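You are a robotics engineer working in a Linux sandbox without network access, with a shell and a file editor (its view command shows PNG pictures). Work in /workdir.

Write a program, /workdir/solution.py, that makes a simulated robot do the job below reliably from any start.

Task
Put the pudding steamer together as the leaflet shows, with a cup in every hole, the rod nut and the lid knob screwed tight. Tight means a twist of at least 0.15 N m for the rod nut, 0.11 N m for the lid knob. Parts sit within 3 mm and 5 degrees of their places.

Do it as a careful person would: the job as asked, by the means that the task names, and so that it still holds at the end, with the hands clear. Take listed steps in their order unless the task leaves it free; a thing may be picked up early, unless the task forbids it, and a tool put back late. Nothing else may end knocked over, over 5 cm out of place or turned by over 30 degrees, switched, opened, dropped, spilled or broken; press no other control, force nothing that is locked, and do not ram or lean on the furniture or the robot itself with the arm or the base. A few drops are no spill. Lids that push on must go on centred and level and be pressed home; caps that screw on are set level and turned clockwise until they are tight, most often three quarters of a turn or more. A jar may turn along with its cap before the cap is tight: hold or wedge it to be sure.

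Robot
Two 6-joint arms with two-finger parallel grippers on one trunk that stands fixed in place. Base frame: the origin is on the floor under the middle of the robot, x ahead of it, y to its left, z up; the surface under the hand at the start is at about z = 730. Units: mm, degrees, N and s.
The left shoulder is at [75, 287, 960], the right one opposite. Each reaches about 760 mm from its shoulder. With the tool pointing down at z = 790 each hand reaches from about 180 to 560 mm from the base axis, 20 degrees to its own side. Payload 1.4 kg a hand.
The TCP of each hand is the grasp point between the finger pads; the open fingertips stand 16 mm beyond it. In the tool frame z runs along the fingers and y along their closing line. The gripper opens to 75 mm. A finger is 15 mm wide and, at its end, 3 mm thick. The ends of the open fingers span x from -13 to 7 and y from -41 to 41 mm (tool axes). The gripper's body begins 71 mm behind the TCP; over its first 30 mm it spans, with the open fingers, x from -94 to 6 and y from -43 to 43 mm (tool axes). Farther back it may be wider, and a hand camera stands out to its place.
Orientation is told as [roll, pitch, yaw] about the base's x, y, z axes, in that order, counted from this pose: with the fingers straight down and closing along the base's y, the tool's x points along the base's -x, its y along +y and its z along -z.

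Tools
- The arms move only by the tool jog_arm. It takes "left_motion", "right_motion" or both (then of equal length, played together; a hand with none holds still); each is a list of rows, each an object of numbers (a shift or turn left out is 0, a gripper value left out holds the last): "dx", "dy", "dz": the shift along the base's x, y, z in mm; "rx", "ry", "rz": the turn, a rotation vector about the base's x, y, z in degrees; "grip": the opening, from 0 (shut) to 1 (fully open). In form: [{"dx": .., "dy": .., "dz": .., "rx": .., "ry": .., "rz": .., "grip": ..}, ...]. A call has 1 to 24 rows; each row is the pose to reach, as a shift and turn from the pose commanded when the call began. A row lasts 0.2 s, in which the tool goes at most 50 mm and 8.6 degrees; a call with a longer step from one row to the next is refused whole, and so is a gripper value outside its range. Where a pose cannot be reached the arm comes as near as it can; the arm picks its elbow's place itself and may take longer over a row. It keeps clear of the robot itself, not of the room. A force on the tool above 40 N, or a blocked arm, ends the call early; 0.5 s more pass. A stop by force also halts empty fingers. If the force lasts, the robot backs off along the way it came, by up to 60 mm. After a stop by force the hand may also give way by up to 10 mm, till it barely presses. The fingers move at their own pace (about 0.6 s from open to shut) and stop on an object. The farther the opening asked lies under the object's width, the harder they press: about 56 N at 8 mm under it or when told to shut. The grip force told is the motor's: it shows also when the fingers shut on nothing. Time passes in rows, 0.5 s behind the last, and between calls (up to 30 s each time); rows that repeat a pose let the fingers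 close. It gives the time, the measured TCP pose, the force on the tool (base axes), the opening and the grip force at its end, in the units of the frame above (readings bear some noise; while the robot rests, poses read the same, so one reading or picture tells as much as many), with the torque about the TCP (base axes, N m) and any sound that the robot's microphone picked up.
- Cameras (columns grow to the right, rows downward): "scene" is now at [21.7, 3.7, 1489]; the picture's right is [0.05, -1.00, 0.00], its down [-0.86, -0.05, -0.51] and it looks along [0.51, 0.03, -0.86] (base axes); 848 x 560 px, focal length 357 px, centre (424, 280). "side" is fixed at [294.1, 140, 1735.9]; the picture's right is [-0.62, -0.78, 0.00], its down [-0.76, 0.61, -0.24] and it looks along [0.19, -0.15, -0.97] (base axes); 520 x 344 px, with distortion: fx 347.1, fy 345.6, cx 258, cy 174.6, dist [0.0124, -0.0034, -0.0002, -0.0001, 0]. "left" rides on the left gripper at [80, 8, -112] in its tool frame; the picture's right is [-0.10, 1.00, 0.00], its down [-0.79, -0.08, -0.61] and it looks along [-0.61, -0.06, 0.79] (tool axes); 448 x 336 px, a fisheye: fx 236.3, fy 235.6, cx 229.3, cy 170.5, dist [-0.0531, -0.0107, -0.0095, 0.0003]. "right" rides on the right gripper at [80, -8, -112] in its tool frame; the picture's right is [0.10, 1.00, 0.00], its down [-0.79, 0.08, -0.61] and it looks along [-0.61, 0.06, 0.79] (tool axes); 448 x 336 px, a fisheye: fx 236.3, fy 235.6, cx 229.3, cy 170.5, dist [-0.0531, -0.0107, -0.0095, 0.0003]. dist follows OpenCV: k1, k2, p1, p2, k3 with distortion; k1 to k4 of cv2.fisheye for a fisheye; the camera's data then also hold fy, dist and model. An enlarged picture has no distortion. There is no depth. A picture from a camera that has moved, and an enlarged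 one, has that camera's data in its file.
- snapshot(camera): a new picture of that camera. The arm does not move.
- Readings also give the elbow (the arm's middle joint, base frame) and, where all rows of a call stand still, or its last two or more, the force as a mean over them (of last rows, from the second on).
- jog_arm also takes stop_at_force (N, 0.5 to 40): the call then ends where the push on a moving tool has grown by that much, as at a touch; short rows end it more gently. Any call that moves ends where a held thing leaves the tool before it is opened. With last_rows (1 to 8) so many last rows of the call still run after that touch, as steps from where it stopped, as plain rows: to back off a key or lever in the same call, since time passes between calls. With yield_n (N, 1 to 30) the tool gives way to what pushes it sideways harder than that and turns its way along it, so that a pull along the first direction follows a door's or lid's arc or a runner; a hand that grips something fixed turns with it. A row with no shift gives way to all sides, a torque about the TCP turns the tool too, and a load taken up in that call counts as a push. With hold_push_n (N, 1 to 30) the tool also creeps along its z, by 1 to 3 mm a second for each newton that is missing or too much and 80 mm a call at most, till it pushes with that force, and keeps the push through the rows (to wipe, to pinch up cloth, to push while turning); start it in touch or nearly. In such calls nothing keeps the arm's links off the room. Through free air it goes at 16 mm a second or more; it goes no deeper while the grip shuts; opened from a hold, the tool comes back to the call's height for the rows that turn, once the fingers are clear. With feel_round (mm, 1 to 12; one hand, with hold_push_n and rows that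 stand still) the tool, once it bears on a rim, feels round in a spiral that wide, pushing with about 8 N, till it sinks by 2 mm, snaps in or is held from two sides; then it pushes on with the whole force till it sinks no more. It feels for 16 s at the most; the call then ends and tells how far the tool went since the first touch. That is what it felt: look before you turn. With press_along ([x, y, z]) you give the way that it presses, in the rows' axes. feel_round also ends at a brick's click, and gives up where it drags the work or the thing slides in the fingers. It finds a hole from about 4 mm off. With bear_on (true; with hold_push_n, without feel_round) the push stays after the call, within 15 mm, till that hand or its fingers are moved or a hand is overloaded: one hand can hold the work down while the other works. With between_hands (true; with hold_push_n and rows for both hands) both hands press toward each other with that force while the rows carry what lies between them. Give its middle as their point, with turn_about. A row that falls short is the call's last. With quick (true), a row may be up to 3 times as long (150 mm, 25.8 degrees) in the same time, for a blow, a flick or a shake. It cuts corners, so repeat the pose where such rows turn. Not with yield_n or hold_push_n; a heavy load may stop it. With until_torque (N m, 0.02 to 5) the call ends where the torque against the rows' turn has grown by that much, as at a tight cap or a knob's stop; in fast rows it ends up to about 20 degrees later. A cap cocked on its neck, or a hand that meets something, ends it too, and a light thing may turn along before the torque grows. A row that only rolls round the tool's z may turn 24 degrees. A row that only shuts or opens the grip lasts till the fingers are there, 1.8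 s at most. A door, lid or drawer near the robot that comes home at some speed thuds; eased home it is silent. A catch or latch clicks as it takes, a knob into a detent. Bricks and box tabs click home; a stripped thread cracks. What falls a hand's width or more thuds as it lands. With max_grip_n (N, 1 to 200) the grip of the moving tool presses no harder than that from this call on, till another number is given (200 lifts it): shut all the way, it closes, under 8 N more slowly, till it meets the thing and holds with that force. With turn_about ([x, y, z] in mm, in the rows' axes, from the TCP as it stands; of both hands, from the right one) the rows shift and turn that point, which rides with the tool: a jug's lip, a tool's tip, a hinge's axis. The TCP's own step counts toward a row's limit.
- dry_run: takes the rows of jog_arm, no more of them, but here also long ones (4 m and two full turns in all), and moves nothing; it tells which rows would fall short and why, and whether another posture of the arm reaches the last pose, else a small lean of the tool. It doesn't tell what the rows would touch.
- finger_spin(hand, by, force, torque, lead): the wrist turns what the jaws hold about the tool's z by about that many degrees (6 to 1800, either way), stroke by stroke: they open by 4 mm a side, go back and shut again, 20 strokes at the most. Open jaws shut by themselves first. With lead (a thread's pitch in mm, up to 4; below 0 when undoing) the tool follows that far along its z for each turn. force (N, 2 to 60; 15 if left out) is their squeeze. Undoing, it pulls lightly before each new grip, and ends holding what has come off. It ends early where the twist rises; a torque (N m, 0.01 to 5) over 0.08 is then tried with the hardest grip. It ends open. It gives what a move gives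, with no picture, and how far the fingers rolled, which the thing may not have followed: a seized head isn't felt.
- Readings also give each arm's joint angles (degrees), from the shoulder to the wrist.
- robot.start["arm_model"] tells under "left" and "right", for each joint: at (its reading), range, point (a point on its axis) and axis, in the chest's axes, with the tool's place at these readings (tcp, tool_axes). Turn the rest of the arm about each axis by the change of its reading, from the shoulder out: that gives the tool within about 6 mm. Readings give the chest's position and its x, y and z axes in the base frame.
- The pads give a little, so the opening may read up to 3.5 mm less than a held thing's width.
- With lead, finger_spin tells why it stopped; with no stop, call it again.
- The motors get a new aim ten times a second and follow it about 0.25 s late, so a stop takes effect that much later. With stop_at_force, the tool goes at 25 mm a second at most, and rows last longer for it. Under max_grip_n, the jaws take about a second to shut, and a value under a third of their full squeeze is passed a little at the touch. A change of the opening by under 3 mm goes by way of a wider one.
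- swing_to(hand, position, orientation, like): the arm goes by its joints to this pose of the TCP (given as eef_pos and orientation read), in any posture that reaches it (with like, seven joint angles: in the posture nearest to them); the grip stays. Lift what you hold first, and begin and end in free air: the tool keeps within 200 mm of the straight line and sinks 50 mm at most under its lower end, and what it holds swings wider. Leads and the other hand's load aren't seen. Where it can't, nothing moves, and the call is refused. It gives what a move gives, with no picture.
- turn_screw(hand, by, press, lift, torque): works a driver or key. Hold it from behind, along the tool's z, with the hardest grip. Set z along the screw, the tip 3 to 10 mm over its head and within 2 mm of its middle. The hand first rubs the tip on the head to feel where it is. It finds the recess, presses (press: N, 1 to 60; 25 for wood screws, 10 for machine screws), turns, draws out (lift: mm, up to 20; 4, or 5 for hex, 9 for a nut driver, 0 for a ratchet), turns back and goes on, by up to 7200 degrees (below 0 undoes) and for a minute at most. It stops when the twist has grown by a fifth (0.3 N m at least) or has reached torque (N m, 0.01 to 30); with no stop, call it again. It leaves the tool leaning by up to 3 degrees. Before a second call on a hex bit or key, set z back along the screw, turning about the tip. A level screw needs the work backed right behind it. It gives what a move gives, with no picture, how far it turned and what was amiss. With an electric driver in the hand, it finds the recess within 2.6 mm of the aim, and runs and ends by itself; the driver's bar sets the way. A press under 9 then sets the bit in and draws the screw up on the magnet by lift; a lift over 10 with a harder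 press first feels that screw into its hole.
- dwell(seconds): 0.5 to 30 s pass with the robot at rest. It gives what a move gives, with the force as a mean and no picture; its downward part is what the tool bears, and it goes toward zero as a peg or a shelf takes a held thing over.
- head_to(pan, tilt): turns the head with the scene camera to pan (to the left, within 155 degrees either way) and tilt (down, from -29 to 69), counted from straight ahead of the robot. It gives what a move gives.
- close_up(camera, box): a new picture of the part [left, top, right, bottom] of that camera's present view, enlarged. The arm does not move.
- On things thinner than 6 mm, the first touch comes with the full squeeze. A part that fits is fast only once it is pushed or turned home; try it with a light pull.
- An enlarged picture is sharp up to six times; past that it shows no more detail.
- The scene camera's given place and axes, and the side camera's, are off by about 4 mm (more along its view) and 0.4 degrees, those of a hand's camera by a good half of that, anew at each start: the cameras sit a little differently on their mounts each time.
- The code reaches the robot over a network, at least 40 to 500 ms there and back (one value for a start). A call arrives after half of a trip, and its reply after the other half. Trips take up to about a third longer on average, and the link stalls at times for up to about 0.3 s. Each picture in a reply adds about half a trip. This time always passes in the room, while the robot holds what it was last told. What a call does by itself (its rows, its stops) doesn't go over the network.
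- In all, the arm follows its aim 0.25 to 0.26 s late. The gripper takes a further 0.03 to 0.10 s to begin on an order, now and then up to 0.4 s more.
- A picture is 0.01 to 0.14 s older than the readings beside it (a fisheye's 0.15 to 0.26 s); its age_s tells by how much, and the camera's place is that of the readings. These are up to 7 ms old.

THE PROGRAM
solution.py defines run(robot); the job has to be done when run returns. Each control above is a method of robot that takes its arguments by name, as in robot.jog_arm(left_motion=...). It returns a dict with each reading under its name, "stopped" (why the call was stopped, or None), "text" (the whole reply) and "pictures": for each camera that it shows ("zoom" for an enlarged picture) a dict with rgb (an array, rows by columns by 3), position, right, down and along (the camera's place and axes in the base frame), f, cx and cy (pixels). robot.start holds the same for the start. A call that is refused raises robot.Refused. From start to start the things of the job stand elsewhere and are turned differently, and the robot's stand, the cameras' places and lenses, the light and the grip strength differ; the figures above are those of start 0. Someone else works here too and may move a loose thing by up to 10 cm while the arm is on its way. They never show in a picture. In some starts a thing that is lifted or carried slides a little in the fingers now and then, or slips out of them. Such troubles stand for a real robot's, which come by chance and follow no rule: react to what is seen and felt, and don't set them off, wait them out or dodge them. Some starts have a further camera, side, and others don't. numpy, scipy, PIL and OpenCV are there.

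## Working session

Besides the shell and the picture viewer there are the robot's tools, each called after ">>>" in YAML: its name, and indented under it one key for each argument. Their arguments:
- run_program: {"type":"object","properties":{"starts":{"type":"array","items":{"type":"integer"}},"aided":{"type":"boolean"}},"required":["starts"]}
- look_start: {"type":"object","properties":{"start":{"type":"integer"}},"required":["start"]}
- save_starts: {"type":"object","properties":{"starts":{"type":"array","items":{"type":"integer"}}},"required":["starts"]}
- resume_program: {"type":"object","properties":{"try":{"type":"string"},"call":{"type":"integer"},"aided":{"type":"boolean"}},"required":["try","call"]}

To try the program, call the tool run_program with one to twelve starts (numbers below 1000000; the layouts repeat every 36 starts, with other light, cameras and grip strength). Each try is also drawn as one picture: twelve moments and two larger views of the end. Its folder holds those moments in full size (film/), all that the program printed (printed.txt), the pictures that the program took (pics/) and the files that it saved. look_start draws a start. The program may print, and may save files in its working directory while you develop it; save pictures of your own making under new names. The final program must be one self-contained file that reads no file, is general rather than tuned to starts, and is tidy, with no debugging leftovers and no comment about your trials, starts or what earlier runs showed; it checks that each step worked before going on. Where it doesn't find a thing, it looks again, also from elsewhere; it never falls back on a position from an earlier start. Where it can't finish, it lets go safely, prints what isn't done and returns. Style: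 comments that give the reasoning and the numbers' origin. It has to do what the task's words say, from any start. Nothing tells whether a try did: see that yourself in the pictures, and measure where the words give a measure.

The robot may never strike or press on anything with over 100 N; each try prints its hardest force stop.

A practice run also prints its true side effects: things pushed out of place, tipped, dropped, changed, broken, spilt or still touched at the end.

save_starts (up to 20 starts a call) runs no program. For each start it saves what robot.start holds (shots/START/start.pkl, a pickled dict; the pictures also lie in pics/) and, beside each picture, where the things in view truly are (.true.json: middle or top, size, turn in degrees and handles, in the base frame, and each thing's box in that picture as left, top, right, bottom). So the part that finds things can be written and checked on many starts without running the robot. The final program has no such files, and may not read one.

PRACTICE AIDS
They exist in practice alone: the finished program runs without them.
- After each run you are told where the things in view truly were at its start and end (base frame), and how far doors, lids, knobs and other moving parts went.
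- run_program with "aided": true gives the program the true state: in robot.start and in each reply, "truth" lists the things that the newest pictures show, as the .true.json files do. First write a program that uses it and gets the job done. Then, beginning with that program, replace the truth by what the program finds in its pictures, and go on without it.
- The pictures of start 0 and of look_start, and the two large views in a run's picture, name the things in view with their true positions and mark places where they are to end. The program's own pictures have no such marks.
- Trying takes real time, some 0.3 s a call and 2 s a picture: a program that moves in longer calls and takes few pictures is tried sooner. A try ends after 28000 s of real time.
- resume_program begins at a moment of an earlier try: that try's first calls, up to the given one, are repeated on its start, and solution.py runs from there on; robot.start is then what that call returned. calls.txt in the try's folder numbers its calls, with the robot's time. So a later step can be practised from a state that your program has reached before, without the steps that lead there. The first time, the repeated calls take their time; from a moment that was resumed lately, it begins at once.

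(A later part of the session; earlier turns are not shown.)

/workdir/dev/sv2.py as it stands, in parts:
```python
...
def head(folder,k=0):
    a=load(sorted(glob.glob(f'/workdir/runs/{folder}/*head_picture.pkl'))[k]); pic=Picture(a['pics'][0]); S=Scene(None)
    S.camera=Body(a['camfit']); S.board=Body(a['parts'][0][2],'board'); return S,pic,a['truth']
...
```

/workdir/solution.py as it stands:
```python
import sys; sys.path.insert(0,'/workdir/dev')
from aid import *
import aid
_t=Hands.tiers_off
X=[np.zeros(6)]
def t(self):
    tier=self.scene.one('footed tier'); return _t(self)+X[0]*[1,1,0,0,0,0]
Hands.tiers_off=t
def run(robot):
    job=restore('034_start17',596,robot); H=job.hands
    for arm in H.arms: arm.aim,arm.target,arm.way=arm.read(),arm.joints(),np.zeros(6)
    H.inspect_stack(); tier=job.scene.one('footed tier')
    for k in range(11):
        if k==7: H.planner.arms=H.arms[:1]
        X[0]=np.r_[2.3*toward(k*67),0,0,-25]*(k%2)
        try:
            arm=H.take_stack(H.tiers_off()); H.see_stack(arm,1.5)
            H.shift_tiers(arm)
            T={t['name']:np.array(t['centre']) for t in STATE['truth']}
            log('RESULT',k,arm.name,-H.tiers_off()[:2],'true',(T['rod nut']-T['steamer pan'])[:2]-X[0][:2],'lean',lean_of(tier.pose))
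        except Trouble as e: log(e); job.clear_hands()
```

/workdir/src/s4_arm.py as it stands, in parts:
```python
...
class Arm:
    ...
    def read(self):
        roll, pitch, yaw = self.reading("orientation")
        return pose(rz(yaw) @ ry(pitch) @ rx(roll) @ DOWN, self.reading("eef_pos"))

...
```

```bash
cd /workdir; grep -E 'see_stack=|RESULT|TROUBLE|!!' runs/039_start17/log.txt | cut -c1-130 | awk '{ if ($2=="see_stack=") {printf "%s ", $3 " " $4 "]"} else {print}}' | grep -v '^$' | cut -c1-220
```

```text
[-7.3 1.2] [-7.2 1.1] [0.5 1.1] [0.4 1.5] [-2.2 0.5] [0.1 1.2] [0.2 1.3] [0.4 0.5] [1.2 0.4]  632 RESULT 0 right [-1.2 -0.4] true [-1.0 0.0] lean 0.00
[1.1 1.6] [-0.7 1.6] [0.2 1.2] [-1.0 -0.8] [0.9 -0.3] [1.2 0.3] [-0.5 -1.4] [-1.0 -1.1]  666 RESULT 1 right [1.0 1.1] true [0.1 -0.1] lean 0.00
[-1.7 -3.7] [0.6 -1.8] [-1.1 -0.8] [-0.2 1.0] [0.8 0.9] [-0.1 0.6] [-0.7 0.5]  698 RESULT 2 right [0.7 -0.5] true [0.0 -1.0] lean 0.00
[-2.6 -0.9] [-0.6 0.7] [-2.2 -0.5] [0.1 -0.5] [-0.5 -0.5]  723 RESULT 3 right [0.5 0.5] true [-0.9 -1.2] lean 0.00
[2.5 0.5] [-1.4 -1.3] [-0.3 -0.1] [-0.8 -0.3]  745 RESULT 4 right [0.8 0.3] true [0.0 0.0] lean 0.00
[0.7 -0.5] [-0.7 -1.2] [-0.9 -1.1] [1.1 0.4] [-2.1 -1.1] [0.8 1.2] [-0.0 0.8] [-0.6 0.6]  779 RESULT 5 right [0.6 -0.6] true [-0.1 -2.0] lean 0.00
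[-2.4 1.9] [-1.5 1.3] [0.8 0.0] [0.6 0.0]  802 RESULT 6 right [-0.6 -0.0] true [-1.0 0.0] lean 0.00
[0.4 1.5] [0.5 1.9] [0.2 1.2] [0.3 0.7] [1.3 0.9]  830 RESULT 7 left [-1.3 -0.9] true [-1.3 -1.2] lean 0.00
[1.5 -1.3] [-0.7 -0.8] [-0.6 -1.0] [0.7 0.9] [-0.0 1.3] [0.4 1.5] [-0.1 1.1] [-0.0 0.7]  864 RESULT 8 left [0.0 -0.7] true [0.0 -2.0] lean 0.00
[-0.5 -0.5] [-0.2 0.1] [0.3 0.4]  883 RESULT 9 left [-0.3 -0.4] true [0.0 0.0] lean 0.00
[0.5 2.3] [-0.6 -0.4] [-0.5 -0.2]  910 RESULT 10 left [0.5 0.2] true [1.0 0.0] lean 0.00
```

```bash
cd /workdir; sed -n 1,30p src/s1_geometry.py; sed -n 1,94p src/s2_parts.py; sed -n 1,54p src/s3_vision.py
```

```text
import heapq
import itertools
from collections import namedtuple

import cv2
import numpy as np
from scipy.spatial import KDTree

# ======================================================================================
# Geometry. Poses are 4 x 4 matrices; lengths are in mm and angles in degrees.
# ======================================================================================

UP = np.array([0.0, 0.0, 1.0])
DOWN = np.diag([-1.0, 1.0, -1.0])  # the tool's axes at orientation [0, 0, 0]
RANDOM = np.random.default_rng(0)


class Trouble(Exception):
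    """A step did not work; the message says what was seen or felt."""


def turn(vector):
    """Rotation matrix of a rotation vector."""
    return cv2.Rodrigues(np.radians(np.asarray(vector, float)))[0]


def turn_of(matrix):
    """Rotation vector of a rotation matrix."""
    return np.degrees(cv2.Rodrigues(np.ascontiguousarray(matrix))[0].ravel())

# ======================================================================================
# The steamer's parts. Each is a solid of revolution with its origin in the middle of its
# underside; the sizes were measured on the parts in enlarged pictures.
# ======================================================================================

TABLE = 730.0  # the height of the surface, as given
BOARD_THICKNESS = 12.0
BOARD_HALF = np.array([170.0, 319.5])

# Columns of an edge point: where it is, the way its edge runs, the way into the face it bounds,
# a point just off the surface for testing sight, whether that face is the brighter side (+1),
# the darker (-1) or either (0), and by how many mm the drawing may be off.
PLACE, TANGENT, INWARD, PROBE, SHADE, SLACK = slice(0, 3), slice(3, 6), slice(6, 9), slice(9, 12), 12, 13


def edge_rows(place, tangent, inward, probe, shade, slack):
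    columns = np.broadcast_arrays(place, tangent, inward, place + probe)
    return np.c_[np.hstack(columns), np.tile([shade, slack], (len(place), 1))]


def ring(radius, height, kind, shade=0, slack=0.1, centre=(0, 0)):
    """A circular edge: round a face that looks up ("top"), a hole in one ("hole"), or a wall's lower end ("foot")."""
    angles = np.linspace(0, 2 * np.pi, int(np.clip(10 * np.sqrt(radius) - 8, 6, 80)), endpoint=False)
    out = np.stack([np.cos(angles), np.sin(angles), 0 * angles], 1)
    inward, probe = {"top": (-out, 0.5 * UP), "hole": (out, 0.5 * UP), "foot": (UP, 0.5 * out)}[kind]
    return edge_rows([*centre, height] + radius * out, np.cross(UP, out), inward, probe, shade, slack)


def line(start, end, inward, shade=0, slack=0.1, spacing=3.0):
    start, end = np.array(start, float), np.array(end, float)
    count = max(2, int(length(end - start) / spacing))
    places = start + (np.arange(count)[:, None] + 0.5) / count * (end - start)
    return edge_rows(places, unit(end - start), inward, 0.5 * UP - 0.5 * np.array(inward), shade, slack)


def rectangle(near, far, half_width, height, **style):
    """The outline of a level face that runs along x."""
    corners = np.array([[near, -half_width, height], [far, -half_width, height],
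                        [far, half_width, height], [near, half_width, height]])
    return np.concatenate([line(a, b, np.cross(UP, unit(b - a)), **style)
                           for a, b in zip(corners, np.roll(corners, -1, 0))])


class Shape:
    """A turned shape: its outline as (radius, height), its edges, and walls whose contours show.
    Upright posts, each as (x, y, radius, height), stand for what is not round."""

    def __init__(self, outline, edges, walls=(), holes=(), dome=(), feet=(), posts=()):
        self.outline, self.edges = np.array(outline, float), np.concatenate(edges)
        self.walls, self.holes, self.dome, self.posts = walls, holes, np.array(dome, float), posts
        self.radius, self.height = self.outline.max(0)
        self.skin = np.concatenate([ring(*corner, "top")[:, PLACE] for corner in outline] + [np.reshape(feet, (-1, 3))])
        # A map, in mm by radius and height, of the distance to the shape with all under it filled in.
        solid = np.zeros((200, 150), np.uint8)
        for (r0, z0), (r1, z1) in zip(self.outline, self.outline[1:]):
            cv2.fillPoly(solid, [np.int32(np.round([(r0, 50), (r0, z0 + 50), (r1, z1 + 50), (r1, 50)]))], 1)
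        self.distances = cv2.distanceTransform(1 - solid, cv2.DIST_L2, 5) - cv2.distanceTransform(solid, cv2.DIST_L2, 5)

    def distance(self, points):
        """How far points (in the shape's axes) are from it; below zero inside, and true up to 50 mm."""
        radius, height = np.hypot(points[:, 0], points[:, 1]), points[:, 2]
        result = self.distances[np.clip(height + 50.5, 0, 199).astype(int), np.clip(radius + 0.5, 0, 149).astype(int)]
        for x, y, size, top in self.posts:
            result = np.minimum(result, np.maximum(np.hypot(points[:, 0] - x, points[:, 1] - y) - size, height - top))
        return result

    def edges_from(self, frame, eye):
        """All edge points, with the contours as they run when seen from the eye."""
        rows = [self.edges]
        local = carry(inverse(frame), eye)
        for (r0, z0), (r1, z1), shade, slack in self.walls:
            taper = (r1 - r0) / (z1 - z0)
            cosine = (r0 + taper * (local[2] - z0)) / (length(local[:2]) + 1e-9)
            if abs(cosine) < 1:
                for side in (-1, 1):
                    out = toward(heading(local) + side * np.degrees(np.arccos(cosine)))
                    rows.append(line(r0 * out + z0 * UP, r1 * out + z1 * UP, -out, shade, slack, 2.5))
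        for below, corner, above in zip(self.dome, self.dome[1:], self.dome[2:]):
            # A dome's contour runs where the slope below a corner and the slope above it face different ways.
            points = ring(*corner, "top", 0, 0.4)
            out, sight = -points[:, INWARD], local - points[:, PLACE]
            facing = [(out * sight).sum(1) * dz - sight[:, 2] * dr > 0 for dr, dz in (corner - below, above - corner)]
            points[:, INWARD] -= UP
            points[:, PROBE] += 0.5 * out
            rows.append(points[facing[0] != facing[1]])
        rows = np.concatenate(rows)
        axes = frame[:3, :3].T
        return np.c_[carry(frame, rows[:, PLACE]), rows[:, TANGENT] @ axes, rows[:, INWARD] @ axes,
                     carry(frame, rows[:, PROBE]), rows[:, SHADE:]]

    def hides(self, points, eye):
        """Whether the shape stands between each point and the eye (both in its own axes)."""
        rays, middle = eye - points, UP * self.height / 2 - points
        share = np.clip((rays * middle).sum(1) / (rays ** 2).sum(1), 0, 1)
# ======================================================================================
# Seeing. Everything is measured in one way: the edges of known shapes are drawn into a
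# picture, and the poses that are free are changed till they lie on the picture's edges.
# ======================================================================================

class Picture:
    """One picture with its lens, and its edges at several scales."""

    def __init__(self, data):
        self.rgb = np.asarray(data["rgb"])
        self.height, self.width = self.rgb.shape[:2]
        self.focal = np.array([data["f"], data.get("fy", data["f"])], float)
        self.centre = np.array([data["cx"], data["cy"]], float) - 0.5  # told from a pixel's corner
        self.fisheye = data["dist"] if data.get("model") == "fisheye" else None
        left, _, right = np.linalg.svd(np.array([data["right"], data["down"], data["along"]]).T)
        self.pose = pose(left @ right, data["position"])
        # Brightness, and blue against red: the hue tells steel from the board and from wood
        # even where they are equally bright. Red and green weigh most, as the board is blue.
        red, green, blue = np.moveaxis(self.rgb.astype(np.float32), 2, 0)
        self.tones = np.dstack([0.5 * red + 0.4 * green + 0.1 * blue, 0.9 * (blue - red)])
        self.slopes = self.slopes_of(self.tones, 0.8)
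        self.fields = {}

    @staticmethod
    def slopes_of(tones, blur):
        smooth = cv2.GaussianBlur(tones, (0, 0), blur)
        return np.dstack([cv2.Scharr(smooth, cv2.CV_32F, 1, 0), cv2.Scharr(smooth, cv2.CV_32F, 0, 1)]) / 32

    def field(self, level):
        """Edge directions at 1 / 2^level of the size: two channels unsigned, two signed."""
        if level not in self.fields:
            tones = self.tones
            for _ in range(level):
                tones = cv2.pyrDown(tones)
            slopes = self.slopes_of(tones, 0.7)
            across, along = slopes[..., :2], slopes[..., 2:]
            power = (slopes ** 2).sum(2) + 4.0 ** 2  # grain gives slopes of up to about 4 levels a pixel
            field = np.dstack([(across ** 2 - along ** 2).sum(2) / power, 2 * (across * along).sum(2) / power,
                               across[..., 0] / np.sqrt(power), along[..., 0] / np.sqrt(power)])
            self.fields[level] = cv2.GaussianBlur(field, (0, 0), 0.8)
        return self.fields[level]

    def project(self, points):
        """Pixels of points given in the camera's axes; those out of the lens's field land far outside."""
        flat, depth = points[..., :2], points[..., 2:]
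        if self.fisheye is None:
            return np.where(depth > 5, self.centre + self.focal * flat / np.maximum(depth, 5), -1e4)
        radius = np.linalg.norm(flat, axis=-1, keepdims=True) + 1e-9
        angle = np.arctan2(radius, depth)
        bent = angle * (1 + sum(k * angle ** (2 * i + 2) for i, k in enumerate(self.fisheye)))
        return np.where(angle < 1.0, self.centre + self.focal * flat * bent / radius, -1e4)  # black from 1.03 rad on

    def inside(self, pixels, margin=3):
        return ((pixels > margin) & (pixels < [self.width - 1 - margin, self.height - 1 - margin])).all(-1)
```

```bash
cd /workdir; cat src/s5_survey.py; python3 -m pyflakes --version 2>&1 | head -1
```

```text
# ======================================================================================
# Finding the parts with the head's camera. Colour tells where something lies, and the
# edges tell what it is and how it lies.
# ======================================================================================

TILE = np.array([212, 140])  # a part of the head's picture that comes back enlarged four times


def warmth(picture):
    """The logarithm of red over blue. Its differences do not depend on light or colour cast."""
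    logs = np.log(cv2.GaussianBlur(picture.rgb.astype(np.float32), (0, 0), 1.0) + 3)
    return logs[..., 0] - logs[..., 2]


def level_grid(frame, near, far, half_width, spacing):
    """Points on a level rectangle that runs along a frame's x."""
    x, y = np.meshgrid(np.arange(near, far, spacing), np.arange(-half_width, half_width, spacing), indexing="ij")
    return carry(frame, np.dstack([x, y, 0 * x]))


def seen_at(picture, camera, image, points):
    """What an image of the picture's size shows at these points."""
    return sample(image, picture.project(carry(inverse(camera.pose), points)))


def find_board(picture, camera):
    """The board is the one large blue thing on the table."""
    grid = level_grid(pose(place=(TABLE + BOARD_THICKNESS) * UP), 100, 1000, 700, 4.0)
    view = seen_at(picture, camera, warmth(picture), grid)
    blue = np.float32(view < np.percentile(view, 3) + 0.25)
    size = np.int32(BOARD_HALF[::-1] / 2)
    filled = 2 * cv2.boxFilter(blue, -1, tuple(size), normalize=False) - cv2.boxFilter(blue, -1, tuple(size + 16), normalize=False)
    board = Body(pose(place=grid[np.unravel_index(filled.argmax(), filled.shape)]), "board")
    fit = Fit([picture], camera, [board], [Freedom([board], [12, 12, 0, 0, 0, 3])]).search().refine()
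    if fit.support(board) < 0.4:
        raise Trouble("the board is not in sight")
    board.pose = fit.pose_of(board)
    return board


def mosaic(link, wide, camera, points):
    """One enlarged picture that holds all these points, put together from close-ups of the head's picture."""
    pixels = wide.project(carry(inverse(camera.pose), points))
    size = np.array([wide.width, wide.height])
    count = np.minimum(np.ceil(np.ptp(pixels, axis=0) / TILE), size // TILE).astype(int)
    corner = np.clip((pixels.min(0) + pixels.max(0) - count * TILE) / 2, 0, size - count * TILE).astype(int)
    tiles = []
    for row, column in np.ndindex(*count[::-1]):
        left, top = corner + TILE * [column, row]
        tile = link.close_up("scene", [left, top, left + TILE[0], top + TILE[1]])
        exposure = wide.rgb[top:top + TILE[1], left:left + TILE[0]].mean((0, 1)) / np.mean(tile["rgb"], (0, 1))
        tiles.append(dict(tile, rgb=tile["rgb"] * exposure))  # each close-up has an exposure of its own
    rgb = np.vstack([np.hstack([tile["rgb"] for tile in tiles[k:k + count[0]]]) for k in range(0, len(tiles), count[0])])
    return Picture(dict(tiles[0], rgb=rgb * 130 / rgb.mean()))  # as bright as the edges' thresholds expect


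STOCK = {"pan": 1, "lid": 1, "footed tier": 1, "flat tier": 1, "cup": 6, "knob": 1, "tube": 1, "nut": 1}
LARGE = ("pan", "lid", "footed tier", "flat tier")
# The height of the face that shows as a patch of colour; steel walls only mirror what they stand on.
FACES = {"pan": 40, "lid": 62, "footed tier": 26, "flat tier": 2, "cup": 28, "knob": 22, "tube": 38, "nut": 14}
PERIODS = {"pan": 180, "footed tier": 120, "flat tier": 120}  # after this turn they look the same again
# How a small part may lean: first as it lies on its side, then as it does on the board's edge.
LEANS = {"cup": (69, 180, 22, 45, 95), "knob": (70, 180, 90, 40), "tube": (90, 70), "nut": (90, 180, 50)}


def overlap(part, other):
    """Whether two parts that lie loose would be in each other."""
    smaller, larger = sorted((part, other), key=lambda body: body.shape.radius)
    near = length(part.middle() - other.middle()) < 0.7 * (part.shape.radius + other.shape.radius)
    return near or level_distance(smaller.middle(), larger.middle()) < larger.shape.radius or larger.distance(smaller.skin()) < -6


class Survey:
    """The search for parts in one picture. Screens are other things that hide some of the table."""

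    def __init__(self, scene, picture, camera, known, screens=()):
        self.scene, self.picture, self.camera, self.known, self.screens = scene, picture, camera, list(known), list(screens)
        self.eye = camera.pose[:3, 3]
        self.grid = level_grid(scene.board.pose, -BOARD_HALF[0] - 85, BOARD_HALF[0] + 130, BOARD_HALF[1] + 110, 2.0)
        self.in_sight = picture.inside(picture.project(carry(inverse(camera.pose), self.grid)))
        for screen in screens:
            back = inverse(screen.pose)
            self.in_sight[self.in_sight] = ~screen.shape.hides(carry(back, self.grid[self.in_sight]), carry(back, self.eye))
        warm = warmth(picture)
        warm -= np.median(seen_at(picture, camera, warm, self.grid)[self.in_sight & (scene.ground(self.grid) > TABLE)])
        # Against the board, grey things measure 0.17 to 0.6, the wood 0.86 and brass over 1.3. The opening
        # takes away the grey seam in which the board's blue and the wood's brown mix.
        grey = cv2.morphologyEx(np.float32((warm > 0.17) & (warm < 0.62)), cv2.MORPH_OPEN, np.ones((3, 3)))
        self.grey, self.brass = (seen_at(picture, camera, cv2.blur(mask, (3, 3)), self.grid) * self.in_sight
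                                 for mask in (grey, np.float32(warm > 1.3)))
        for part in known:
            self.explain(part)

    def cover(self, part):
        """The cells of the grid that a part hides."""
        points = part.skin()
        points = self.eye + (points - self.eye) * (self.grid[0, 0, 2] - self.eye[2]) / (points[:, 2:] - self.eye[2])
        cells = (points - self.grid[0, 0]) @ self.scene.board.pose[:3, 1::-1] / 2
        mask = cv2.fillConvexPoly(np.zeros_like(self.grey), cv2.convexHull(np.int32(np.round(cells))), 1)
        return cv2.dilate(mask, np.ones((3, 3)))

    def explain(self, part):
        rest = 1 - self.cover(part)
        self.grey, self.brass = self.grey * rest, self.brass * rest

    def clutter(self):
        """Points of the table beside the board that other things stand on: all that has not the hue of the wood in front of it."""
        logs = np.log(seen_at(self.picture, self.camera, cv2.blur(np.float32(self.picture.rgb), (5, 5)), self.grid) + 3)
        hue = logs - logs.mean(2, keepdims=True)
        other = np.float32(np.linalg.norm(hue - np.median(hue[10:30], axis=(0, 1)), axis=2) > 0.15)
        other *= abs(carry(inverse(self.scene.board.pose), self.grid)[..., 1]) > BOARD_HALF[1] + 12
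        for part in self.known:
            other *= 1 - self.cover(part)
        return self.grid[::3, ::3][cv2.morphologyEx(other, cv2.MORPH_OPEN, np.ones((7, 7)))[::3, ::3] > 0]

    def patches(self, mask, radii):
        """The middles of round patches with these radii, the clearest first."""
        merit = np.zeros_like(mask)
        for radius in radii:
            reach = np.hypot(*np.mgrid[-radius - 6:radius + 7, -radius - 6:radius + 7]) * 2
            disc, halo = np.float32(reach < radius), np.float32((reach > 1.25 * radius + 2) & (reach < 1.25 * radius + 12))
            merit = np.maximum(merit, np.sqrt(radius) * cv2.filter2D(mask, -1, disc / disc.sum() - 1.2 * halo / halo.sum()))
        for _ in range(14):
            cell = np.unravel_index(merit.argmax(), merit.shape)
            if merit[cell] < 0.6:
                return
            near = np.linalg.norm(self.grid - self.grid[cell], axis=2) < 1.2 * max(radii)
            merit[near] = 0
            yield self.grid[cell], near

    def settle(self, part):
        """Slide a part along the line of sight till it rests on what is under it."""
        sight = unit(part.middle() - self.eye)
        shifts = np.arange(-40, 60, 1.0)[:, None] * sight / -sight[2]
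        skin = part.skin()
        points = skin[skin[:, 2] < skin[:, 2].min() + 14] + shifts[:, None]
        gaps = (points[..., 2] - self.scene.ground(points, -2.5)).min(1)
        first = np.argmax(gaps < 0.5)
        part.pose = shifted(part.pose, shifts[first] + max(gaps[first], -0.5) * sight / -sight[2])
        return part

    def guesses(self, name, point, lean):
        """A part with this lean, turned every way, its patch of colour on the line of sight through the point."""
        period = 360 if lean % 180 else PERIODS.get(name, 1)
        for way in range(0, period, 5 if name in LARGE else 15):
            axes, middle = rz(way) @ ry(lean), SHAPES[name].height / 2
            face = middle * axes[:, 2] + (FACES[name] - middle) * abs(axes[2, 2]) * UP
            yield self.settle(Body(pose(axes, point - face), name))

    def fit(self, part, doubt, picture=None):
        near = [other for other in self.known if length(other.place() - part.place()) < 200]
        return Fit([picture or self.picture], self.camera, [part], [Freedom([part], doubt, part.middle())], near + self.screens + [self.scene.board])

    def adjust(self, part, picture=None):
        """Bring a part that is placed within a few mm onto its edges. Returns the share of them that it meets."""
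        # On the board's edge, the footed tier may tip as soon as a foot is over it, another large part once its middle is.
        may_tip = part.name == "footed tier" or (part.name in LARGE and self.scene.ground(part.place(), -8) == TABLE)
        upright = abs(part.pose[2, 2]) > 0.999 and not (may_tip and np.ptp(self.scene.ground(part.skin())) > 0)
        lean = 0 if upright else 7
        for search in (True, False):
            fit = self.fit(part, [2.5, 2.5, 0, lean, lean, 6 if part.name in PERIODS else lean], picture)
            fit = (fit.search() if search else fit).refine()
            part.pose = fit.pose_of(part)
            self.settle(part)
        part.doubt = np.array([1, 1, 0.3 + lean / 7, 0.2 + lean / 2, 0.2 + lean / 2, 1 + lean / 2])
        return fit.support(part) * min(1, fit.count(part) / 50)  # a few points in sight prove nothing

    def oddness(self, part):
        """How much speaks against a part's lying this way: parts mostly stand, and lean only on the board's edge."""
        odd = 0.25 * any(length(part.middle() - place) < 20 for name, place in self.scene.ruled_out if name == part.name)
        odd += 0.12 * (abs(carry(inverse(self.scene.board.pose), part.middle())[1]) > BOARD_HALF[1] + 45)  # among other things
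        if part.pose[2, 2] > 0.9999:
            return odd + 0.2 * (part.place()[2] - self.scene.ground(part.place()) > 4)
        if part.name in LARGE:
            return odd + 0.06
        if min(abs(lean_of(part.pose) - lean) for lean in LEANS[part.name][:2]) < 8:
            return odd + 0.06
        base = 2 * part.shape.outline[1, 0]  # with one side of this on the board, it leans the least
        propped = np.ptp(self.scene.ground(part.skin())) > 0 and lean_of(part.pose) > np.degrees(np.arcsin(BOARD_THICKNESS / base)) - 4
        return odd + (0.06 if propped else 0.3)

    def ranked(self, name, point, lean, reach):
        """Guesses near a point by how well they meet the coarse edges, each at its two best places."""
        steps = np.array(list(itertools.product(np.arange(-reach, reach + 1, 3.0 if name in LARGE else 1.5), repeat=2)))
        found = []
        for part in self.guesses(name, point, lean):
            fit = self.fit(part, [1, 1, 0, 0, 0, 0])
            fit.draw()
            scores = fit.score(steps, 3 if name in LARGE else 2, 0.3) * min(1, fit.count(part) / 40)
            for _ in range(2):
                best = scores.argmax()
                found.append((scores[best], Body(shifted(part.pose, [*steps[best], 0]), name)))
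                scores[np.linalg.norm(steps - steps[best], axis=1) < 3.5] = 0
        return sorted(found, key=lambda entry: -entry[0])

    def recognise(self, names, point, patch):
        """The part that best explains a patch of colour, and how well. Only a fit to the fine edges
        can tell the parts and their leans apart."""
        found = []
        for name in names:
            for lean in (0, *LEANS.get(name, ())):
                for _, part in self.ranked(name, point, lean, 24 if name in LARGE else 12)[:3]:
                    support = self.adjust(part)
                    left_over = (patch * (1 - self.cover(part))).sum() / (patch.sum() + 10)
                    found.append((support - left_over - self.oddness(part), part))
        return max(found, key=lambda entry: entry[0])

    def candidates(self, names, colour, radii, wanted):
        """What patches of colour may be; then, by edges alone, upright parts that are still wanted."""
        for point, near in self.patches(getattr(self, colour), radii):
            missing, patch = [name for name in names if name in wanted], getattr(self, colour) * near
            if missing and patch.sum() > 5:
                yield self.recognise(missing, point, patch)
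        for name in names:
            if name in wanted and name not in PERIODS:
                found = [self.ranked(name, point, 0, 24)[0] for point in self.grid[12::24, 12::24][self.in_sight[12::24, 12::24]]]
                for _, part in sorted(found, key=lambda entry: -entry[0])[:12]:
                    yield self.adjust(part) - self.oddness(part) - 0.05, part

    def confirm(self, part):
        """Whether a part still lies where it did."""
        seen = Body(part.pose, part.name)
        if self.adjust(seen) - self.oddness(seen) < 0.6:
            return False
        self.accept(seen, [part.name], [])
        return True

    def search(self, wanted, enlarge=None):
        """Look for these parts, the large ones first, as they may hide the others. Returns those found.
        In an enlarged picture a part meets 60 to 95 % of its edges, and other things rarely half of them.
        A plain picture cannot tell them apart, so enlarge then has to give an enlarged one of each candidate."""
        found, wanted = [], list(wanted)
        for group in ((LARGE, "grey", (70,)), (("nut",), "brass", (11,)), (("cup", "knob", "tube"), "grey", (8, 15, 24))):
            doubtful = []
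            for merit, part in self.candidates(*group, wanted):
                if enlarge and merit > 0.45:
                    merit = self.adjust(part, enlarge(part)) - self.oddness(part) - 0.1 if self.fits_in(part, wanted) else 0
                if merit > 0.65:
                    self.accept(part, wanted, found)
                elif merit > 0.45:
                    doubtful.append((merit, part))
            for _, part in sorted(doubtful, key=lambda entry: -entry[0]):
                self.accept(part, wanted, found)
        return found

    def fits_in(self, part, wanted):
        return part.name in wanted and not any(overlap(part, other) for other in self.known)

    def accept(self, part, wanted, found):
        if self.fits_in(part, wanted):
            wanted.remove(part.name)
            found.append(part)
            self.known.append(part)
            self.explain(part)
python3.13: No module named pyflakes
```

```bash
cd /workdir; cat > src/head.txt <<'EOF'
"""Puts the pudding steamer together as its leaflet shows.

The leaflet's order: the footed tier into the pan, three cups, the spacer tube, the flat tier, three
more cups, the rod nut screwed tight, the lid, and the lid knob screwed tight.

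The head's camera finds the parts. The arms' readings are far coarser than the fits between the parts,
so the hand's camera measures the part and its seat before each touch, and checks the result after it.
Whatever goes wrong raises Trouble; the hands then draw back, everything is found anew, and the job
goes on from what is seen.
"""

EOF
cat > dev/build.py <<'EOF'
import glob,ast,re,collections
src=open('/workdir/src/head.txt').read()+'\n\n'.join(open(f).read().rstrip('\n')+'\n' for f in sorted(glob.glob('/workdir/src/s[0-9]*.py')))
open('/workdir/solution.py','w').write(src); open('/workdir/final_candidate.py','w').write(src)
tree=ast.parse(src)
loads=collections.Counter()
for n in ast.walk(tree):
    if isinstance(n,ast.Name) and isinstance(n.ctx,ast.Load): loads[n.id]+=1
    if isinstance(n,ast.Attribute) and isinstance(n.ctx,ast.Load): loads[n.attr]+=1
for n in ast.walk(tree):
    if isinstance(n,(ast.FunctionDef,ast.ClassDef)) and not loads[n.name] and not n.name.startswith('__'): print('unused def',n.name)
    if isinstance(n,ast.Attribute) and isinstance(n.ctx,ast.Store) and not loads[n.attr]: print('unused attr',n.attr)
    if isinstance(n,ast.FunctionDef):
        used={m.id for m in ast.walk(n) if isinstance(m,ast.Name) and isinstance(m.ctx,ast.Load)}
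        for m in ast.walk(n):
            if isinstance(m,ast.Name) and isinstance(m.ctx,ast.Store) and m.id not in used and m.id!='_': print('unused local',n.name,m.id)
        for a in n.args.args:
            if a.arg not in used and a.arg!='self': print('unused arg',n.name,a.arg)
for n in tree.body:
    if isinstance(n,ast.Assign):
        for m in ast.walk(n.targets[0]):
            if isinstance(m,ast.Name) and not loads[m.id]: print('unused const',m.id)
import builtins
ns={}; exec(compile(src,'solution','exec'),ns)
stores={n.id for n in ast.walk(tree) if isinstance(n,ast.Name) and isinstance(n.ctx,ast.Store)}|{n.arg for n in ast.walk(tree) if isinstance(n,ast.arg)}|{n.name for n in ast.walk(tree) if isinstance(n,(ast.FunctionDef,ast.ExceptHandler))}
print('undefined',{n.id for n in ast.walk(tree) if isinstance(n,ast.Name)}-stores-set(ns)-set(dir(builtins)))
print(len(src.split('\n')),'lines; longest',max(map(len,src.split('\n'))))
EOF
python3 dev/build.py
```

```text
unused arg edges_from frame
unused arg edges_from eye
undefined set()
2206 lines; longest 149
```

>>> run_program:
  starts: [40,41,36,49]

```text
start 40: the program ran to its end; ended at 1291 s after 795 calls; force stops 0; side effects: none; picture: runs/040_start40/film.png
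truly, at the start (base frame, mm): steamer pan middle [540.0, -20.0, 765.0], turned -90.0 degrees; footed tier middle [373.0, -10.0, 788.0], turned -90.0 degrees; spacer tube middle [328.0, -250.0, 762.0], turned -97.0 degrees; flat tier middle [538.0, -258.0, 750.0], turned -94.0 degrees; pudding cup middle [276.0, 273.0, 751.0], turned 108.0 degrees; pudding cup middle [332.0, 182.0, 758.0], turned 90.0 degrees; pudding cup middle [332.0, 101.0, 758.0], turned 90.0 degrees; pudding cup middle [413.0, 263.0, 758.0], turned 90.0 degrees; pudding cup middle [413.0, 182.0, 758.0], turned 90.0 degrees; pudding cup middle [413.0, 101.0, 758.0], turned 90.0 degrees; domed lid middle [545.0, 202.0, 791.0], turned 90.0 degrees; rod nut middle [420.0, -142.0, 751.0], turned -105.0 degrees; lid knob middle [342.0, -110.0, 756.0], turned -173.0 degrees; steamer board middle [465.0, -20.0, 741.0], turned -90.0 degrees; folded maroon t-shirt middle [485.0, -473.0, 761.0], turned -89.0 degrees; folded grey t-shirt middle [493.0, -468.0, 740.0], turned -91.0 degrees
truly, at the end (base frame, mm): steamer pan middle [507.0, -48.0, 765.0], turned -93.0 degrees; footed tier middle [507.0, -48.0, 791.0], turned -149.0 degrees; spacer tube middle [506.0, -47.0, 790.0], turned -126.0 degrees; flat tier middle [507.0, -48.0, 818.0], turned -148.0 degrees; pudding cup middle [530.0, -84.0, 809.0], turned -40.0 degrees; pudding cup middle [526.0, -13.0, 766.0], turned 17.0 degrees; pudding cup middle [528.0, -84.0, 766.0], turned 1.0 degrees; pudding cup middle [526.0, -12.0, 809.0], turned 16.0 degrees; pudding cup middle [466.0, -50.0, 809.0], turned 18.0 degrees; pudding cup middle [467.0, -49.0, 766.0], turned 23.0 degrees; domed lid middle [507.0, -48.0, 825.0], turned 39.0 degrees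; rod nut middle [507.0, -48.0, 836.0], turned -141.0 degrees; lid knob middle [507.0, -48.0, 878.0], turned -172.0 degrees; green t-shirt middle [436.0, 440.0, 760.0], its own corners (two of the hem, then the upper outer ends) [[457.0, 485.0, 736.0], [423.0, 433.0, 761.0], [525.0, 529.0, 736.0], [353.0, 470.0, 735.0]], the middle of its top edge [533.0, 360.0, 737.0], 20% lying open; folded maroon t-shirt middle [485.0, -473.0, 761.0], turned -89.0 degrees; folded grey t-shirt middle [493.0, -468.0, 740.0], turned -91.0 degrees
The steamer is put together.

start 41: the program ran to its end; ended at 1321 s after 665 calls; force stops 0; side effects: none; picture: runs/040_start41/film.png
truly, at the start (base frame, mm): steamer pan middle [640.0, 30.0, 765.0], turned -90.0 degrees; footed tier middle [473.0, 40.0, 788.0], turned -90.0 degrees; spacer tube middle [501.0, -151.0, 762.0], turned -170.0 degrees; flat tier middle [643.0, -177.0, 750.0], turned 8.0 degrees; pudding cup middle [432.0, 313.0, 758.0], turned 90.0 degrees; pudding cup middle [432.0, 232.0, 758.0], turned 90.0 degrees; pudding cup middle [432.0, 151.0, 758.0], turned 90.0 degrees; pudding cup middle [513.0, 313.0, 758.0], turned 90.0 degrees; pudding cup middle [513.0, 232.0, 758.0], turned 90.0 degrees; pudding cup middle [513.0, 151.0, 758.0], turned 90.0 degrees; domed lid middle [656.0, 275.0, 791.0], turned -87.0 degrees; rod nut middle [508.0, -70.0, 751.0], turned 154.0 degrees; lid knob middle [378.0, -95.0, 744.0], turned 1.0 degrees; steamer board middle [565.0, 30.0, 741.0], turned -90.0 degrees; green t-shirt middle [536.0, 490.0, 760.0], its own corners (two of the hem, then the upper outer ends) [[557.0, 535.0, 736.0], [522.0, 483.0, 761.0], [625.0, 579.0, 736.0], [453.0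, 520.0, 735.0]], the middle of its top edge [633.0, 410.0, 737.0], 20% lying open; folded maroon t-shirt middle [585.0, -423.0, 761.0], turned -89.0 degrees
truly, at the end (base frame, mm): steamer pan middle [566.0, 23.0, 765.0], turned -88.0 degrees; footed tier middle [565.0, 20.0, 791.0], turned -84.0 degrees; spacer tube middle [566.0, 20.0, 790.0], turned -158.0 degrees; flat tier middle [566.0, 20.0, 819.0], turned 42.0 degrees; pudding cup middle [606.0, 23.0, 766.0], turned 73.0 degrees; pudding cup middle [542.0, 53.0, 766.0], turned 73.0 degrees; pudding cup middle [548.0, -18.0, 766.0], turned 67.0 degrees; pudding cup middle [539.0, 50.0, 810.0], turned 66.0 degrees; pudding cup middle [608.0, 29.0, 808.0], turned 74.0 degrees; pudding cup middle [553.0, -20.0, 809.0], turned 65.0 degrees; domed lid middle [656.0, 275.0, 791.0], turned -87.0 degrees; rod nut middle [581.0, 4.0, 827.0], turned 129.0 degrees; lid knob middle [378.0, -95.0, 744.0], turned 1.0 degrees; green t-shirt middle [536.0, 490.0, 760.0], its own corners (two of the hem, then the upper outer ends) [[557.0, 535.0, 736.0], [522.0, 483.0, 761.0], [625.0, 579.0, 736.0], [453.0, 520.0, 735.0]], the middle of its top edge [633.0, 410.0, 737.0], 20% lying open; folded maroon t-shirt middle [585.0, -423.0, 761.0], turned -89.0 degrees; folded grey t-shirt middle [593.0, -418.0, 740.0], turned -91.0 degrees
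Setback: the nut is not where it was expected: 29% of its edges are seen.
Setback: a nut has not been found.
Setback: the nut is not where it was expected: 23% of its edges are seen.
Setback: a nut has not been found.
Setback: a nut has not been found.
Setback: a nut has not been found.
Setback: a nut has not been found.
Setback: a nut has not been found.
Setback: a nut has not been found.
Setback: a nut has not been found.
Setback: a nut has not been found.
Setback: a nut has not been found.
Not done: nut, lid, knob.

start 36: the program ran to its end; ended at 1475 s after 896 calls; force stops 0; side effects: none; picture: runs/040_start36/film.png
truly, at the start (base frame, mm): steamer pan middle [621.0, -61.0, 765.0], turned 178.0 degrees; footed tier middle [423.0, -10.0, 788.0], turned -90.0 degrees; spacer tube middle [430.0, -191.0, 762.0], turned -92.0 degrees; flat tier middle [562.0, -254.0, 750.0], turned -173.0 degrees; pudding cup middle [372.0, 271.0, 758.0], turned -7.0 degrees; pudding cup middle [349.0, 188.0, 758.0], turned 81.0 degrees; pudding cup middle [382.0, 101.0, 758.0], turned 90.0 degrees; pudding cup middle [463.0, 263.0, 758.0], turned 90.0 degrees; pudding cup middle [463.0, 182.0, 758.0], turned 90.0 degrees; pudding cup middle [463.0, 101.0, 758.0], turned 90.0 degrees; domed lid middle [603.0, 194.0, 791.0], turned -103.0 degrees; rod nut middle [319.0, -340.0, 739.0], turned 82.0 degrees; lid knob middle [676.0, -188.0, 756.0], turned -136.0 degrees; green t-shirt middle [486.0, 440.0, 760.0], its own corners (two of the hem, then the upper outer ends) [[507.0, 485.0, 736.0], [473.0, 433.0, 761.0], [575.0, 529.0, 736.0], [403.0, 470.0, 735.0]], the middle of its top edge [583.0, 360.0, 737.0], 20% lying open; steamer board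 middle [515.0, -20.0, 741.0], turned -90.0 degrees; folded maroon t-shirt middle [535.0, -473.0, 761.0], turned -89.0 degrees
truly, at the end (base frame, mm): steamer pan middle [501.0, -62.0, 765.0], turned 174.0 degrees; footed tier middle [501.0, -63.0, 791.0], turned -121.0 degrees; spacer tube middle [501.0, -63.0, 790.0], turned -95.0 degrees; flat tier middle [501.0, -63.0, 818.0], turned -121.0 degrees; pudding cup middle [536.0, -85.0, 766.0], turned -51.0 degrees; pudding cup middle [502.0, -22.0, 766.0], turned 43.0 degrees; pudding cup middle [465.0, -84.0, 766.0], turned 51.0 degrees; pudding cup middle [501.0, -23.0, 809.0], turned 45.0 degrees; pudding cup middle [537.0, -84.0, 809.0], turned 56.0 degrees; pudding cup middle [465.0, -83.0, 809.0], turned 84.0 degrees; domed lid middle [501.0, -64.0, 825.0], turned -146.0 degrees; rod nut middle [501.0, -63.0, 836.0], turned 102.0 degrees; lid knob middle [501.0, -64.0, 878.0], turned -87.0 degrees; green t-shirt middle [486.0, 440.0, 760.0], its own corners (two of the hem, then the upper outer ends) [[507.0, 485.0, 736.0], [473.0, 433.0, 761.0], [575.0, 529.0, 736.0], [403.0, 470.0, 735.0]], the middle of its top edge [583.0, 360.0, 737.0], 20% lying open; folded maroon t-shirt middle [535.0, -473.0, 761.0], turned -89.0 degrees; folded grey t-shirt middle [543.0, -468.0, 740.0], turned -91.0 degrees
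Setback: the cup is not where it was expected: 7% of its edges are seen.
The steamer is put together.

start 49: the program ran to its end; ended at 1435 s after 902 calls; force stops 0; side effects: none; picture: runs/040_start49/film.png
truly, at the start (base frame, mm): steamer pan middle [640.0, -20.0, 765.0], turned -90.0 degrees; footed tier middle [473.0, -10.0, 788.0], turned -90.0 degrees; spacer tube middle [515.0, -134.0, 762.0], turned 14.0 degrees; flat tier middle [670.0, -228.0, 750.0], turned 76.0 degrees; pudding cup middle [432.0, 263.0, 758.0], turned 90.0 degrees; pudding cup middle [432.0, 182.0, 758.0], turned 90.0 degrees; pudding cup middle [403.0, 103.0, 758.0], turned -70.0 degrees; pudding cup middle [505.0, 246.0, 758.0], turned -179.0 degrees; pudding cup middle [513.0, 182.0, 758.0], turned 90.0 degrees; pudding cup middle [428.0, -161.0, 758.0], turned 123.0 degrees; domed lid middle [645.0, 202.0, 791.0], turned 90.0 degrees; rod nut middle [366.0, -133.0, 739.0], turned 26.0 degrees; lid knob middle [416.0, -263.0, 756.0], turned -109.0 degrees; green t-shirt middle [536.0, 440.0, 760.0], its own corners (two of the hem, then the upper outer ends) [[557.0, 485.0, 736.0], [523.0, 433.0, 761.0], [625.0, 529.0, 736.0], [453.0, 470.0, 735.0]], the middle of its top edge [633.0, 360.0, 737.0], 20% lying open; steamer board middle [565.0, -20.0, 741.0], turned -90.0 degrees; wash tray middle [662.0, 440.0, 755.0], turned -90.0 degrees
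truly, at the end (base frame, mm): steamer pan middle [507.0, -2.0, 765.0], turned -93.0 degrees; footed tier middle [505.0, -2.0, 791.0], turned -147.0 degrees; spacer tube middle [506.0, -1.0, 790.0], turned -19.0 degrees; flat tier middle [505.0, -2.0, 818.0], turned 93.0 degrees; pudding cup middle [528.0, -37.0, 766.0], turned 17.0 degrees; pudding cup middle [525.0, 35.0, 766.0], turned 14.0 degrees; pudding cup middle [525.0, 33.0, 809.0], turned -119.0 degrees; pudding cup middle [528.0, -36.0, 809.0], turned 108.0 degrees; pudding cup middle [465.0, -5.0, 809.0], turned 46.0 degrees; pudding cup middle [464.0, -4.0, 766.0], turned 91.0 degrees; domed lid middle [507.0, -2.0, 825.0], turned 38.0 degrees; rod nut middle [505.0, -2.0, 836.0], turned 9.0 degrees; lid knob middle [507.0, -2.0, 878.0], turned -80.0 degrees; green t-shirt middle [536.0, 440.0, 760.0], its own corners (two of the hem, then the upper outer ends) [[557.0, 485.0, 736.0], [523.0, 433.0, 761.0], [625.0, 529.0, 736.0], [453.0, 470.0, 735.0]], the middle of its top edge [633.0, 360.0, 737.0], 20% lying open; folded maroon t-shirt middle [585.0, -473.0, 761.0], turned -89.0 degrees; folded grey t-shirt middle [593.0, -468.0, 740.0], turned -91.0 degrees
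Setback: the left arm stopped: stopped in row 12 (left hand): the held thing left the tool; the commanded pose is now the measured one.
Setback: the left arm stopped: stopped in row 7 (left hand): the held thing left the tool; the commanded pose is now the measured one.
Setback: the right arm cannot reach [498.   0. 933.].
The steamer is put together.
```

```bash
cd /workdir/runs/040_start41; ls; ls pics | wc -l; cat calls.txt | awk '{printf "%s:%s ", $1, substr($4,1,4)} END{print ""}' | tail -c 2600; ls pics | tail -150 | grep png | tr '\n' ' '
```

```text
calls.txt
film
film.png
pics
printed.txt
solution.py
628
7:snap 378:clos 379:jog_ 380:jog_ 381:jog_ 382:jog_ 383:jog_ 384:jog_ 385:jog_ 386:snap 387:clos 388:jog_ 389:jog_ 390:jog_ 391:jog_ 392:jog_ 393:jog_ 394:snap 395:clos 396:jog_ 397:jog_ 398:jog_ 399:snap 400:clos 401:clos 402:clos 403:clos 404:jog_ 405:snap 406:jog_ 407:snap 408:jog_ 409:snap 410:jog_ 411:snap 412:jog_ 413:jog_ 414:snap 415:jog_ 416:snap 417:jog_ 418:snap 419:jog_ 420:snap 421:jog_ 422:jog_ 423:jog_ 424:snap 425:clos 426:clos 427:clos 428:clos 429:jog_ 430:snap 431:clos 432:jog_ 433:jog_ 434:jog_ 435:snap 436:clos 437:clos 438:clos 439:clos 440:jog_ 441:snap 442:jog_ 443:snap 444:jog_ 445:snap 446:jog_ 447:snap 448:jog_ 449:jog_ 450:snap 451:jog_ 452:snap 453:jog_ 454:snap 455:snap 456:clos 457:jog_ 458:snap 459:jog_ 460:jog_ 461:jog_ 462:snap 463:clos 464:clos 465:clos 466:clos 467:jog_ 468:snap 469:jog_ 470:snap 471:jog_ 472:snap 473:jog_ 474:snap 475:jog_ 476:jog_ 477:snap 478:jog_ 479:snap 480:jog_ 481:snap 482:jog_ 483:snap 484:jog_ 485:jog_ 486:jog_ 487:snap 488:clos 489:clos 490:clos 491:clos 492:jog_ 493:snap 494:jog_ 495:snap 496:jog_ 497:snap 498:jog_ 499:snap 500:jog_ 501:jog_ 502:snap 503:jog_ 504:snap 505:jog_ 506:snap 507:jog_ 508:snap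 509:jog_ 510:jog_ 511:jog_ 512:snap 513:clos 514:clos 515:clos 516:clos 517:jog_ 518:snap 519:jog_ 520:snap 521:jog_ 522:snap 523:snap 524:clos 525:jog_ 526:snap 527:jog_ 528:jog_ 529:snap 530:jog_ 531:snap 532:jog_ 533:snap 534:jog_ 535:snap 536:jog_ 537:jog_ 538:jog_ 539:snap 540:clos 541:clos 542:clos 543:clos 544:jog_ 545:snap 546:jog_ 547:snap 548:jog_ 549:snap 550:jog_ 551:snap 552:jog_ 553:jog_ 554:snap 555:jog_ 556:snap 557:jog_ 558:snap 559:jog_ 560:snap 561:jog_ 562:jog_ 563:jog_ 564:snap 565:clos 566:clos 567:clos 568:clos 569:jog_ 570:snap 571:jog_ 572:snap 573:jog_ 574:snap 575:jog_ 576:snap 577:jog_ 578:jog_ 579:snap 580:jog_ 581:snap 582:jog_ 583:snap 584:jog_ 585:snap 586:jog_ 587:jog_ 588:jog_ 589:snap 590:clos 591:clos 592:clos 593:clos 594:jog_ 595:snap 596:jog_ 597:snap 598:jog_ 599:snap 600:jog_ 601:snap 602:jog_ 603:jog_ 604:snap 605:jog_ 606:snap 607:jog_ 608:snap 609:jog_ 610:snap 611:jog_ 612:jog_ 613:jog_ 614:snap 615:clos 616:clos 617:clos 618:clos 619:jog_ 620:snap 621:jog_ 622:snap 623:jog_ 624:snap 625:jog_ 626:snap 627:jog_ 628:jog_ 629:snap 630:jog_ 631:snap 632:jog_ 633:snap 634:snap 635:clos 636:jog_ 637:snap 638:jog_ 639:jog_ 640:jog_ 641:snap 642:clos 643:clos 644:clos 645:clos 646:jog_ 647:snap 648:jog_ 649:snap 650:jog_ 651:snap 652:jog_ 653:snap 654:jog_ 655:jog_ 656:snap 657:jog_ 658:snap 659:jog_ 660:snap 661:jog_ 662:snap 663:jog_ 664:jog_ 665:jog_ 
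570_left.png 571_left.png 572_zoom.png 574_left.png 577_right.png 580_right.png 582_right.png 584_right.png 588_scene.png 589_zoom.png 590_zoom.png 591_zoom.png 592_zoom.png 594_left.png 596_left.png 598_left.png 600_left.png 603_right.png 605_right.png 608_right.png 610_right.png 614_scene.png 615_zoom.png 616_zoom.png 617_zoom.png 618_zoom.png 620_left.png 622_left.png 624_left.png 626_left.png 629_right.png 631_right.png 634_right.png 636_right.png 640_scene.png 641_zoom.png 642_zoom.png 643_zoom.png 644_zoom.png 646_left.png 648_left.png 650_left.png 652_left.png 655_right.png 657_right.png 659_right.png 662_right.png 666_scene.png 667_zoom.png 668_zoom.png 669_zoom.png 670_zoom.png 672_left.png 674_left.png 676_left.png 678_left.png 681_right.png 683_right.png 685_right.png 686_right.png 687_zoom.png 690_right.png 694_scene.png 695_zoom.png 696_zoom.png 697_zoom.png 698_zoom.png 700_left.png 702_left.png 704_left.png 706_left.png 709_right.png 711_right.png 713_right.png 715_right.png 
```

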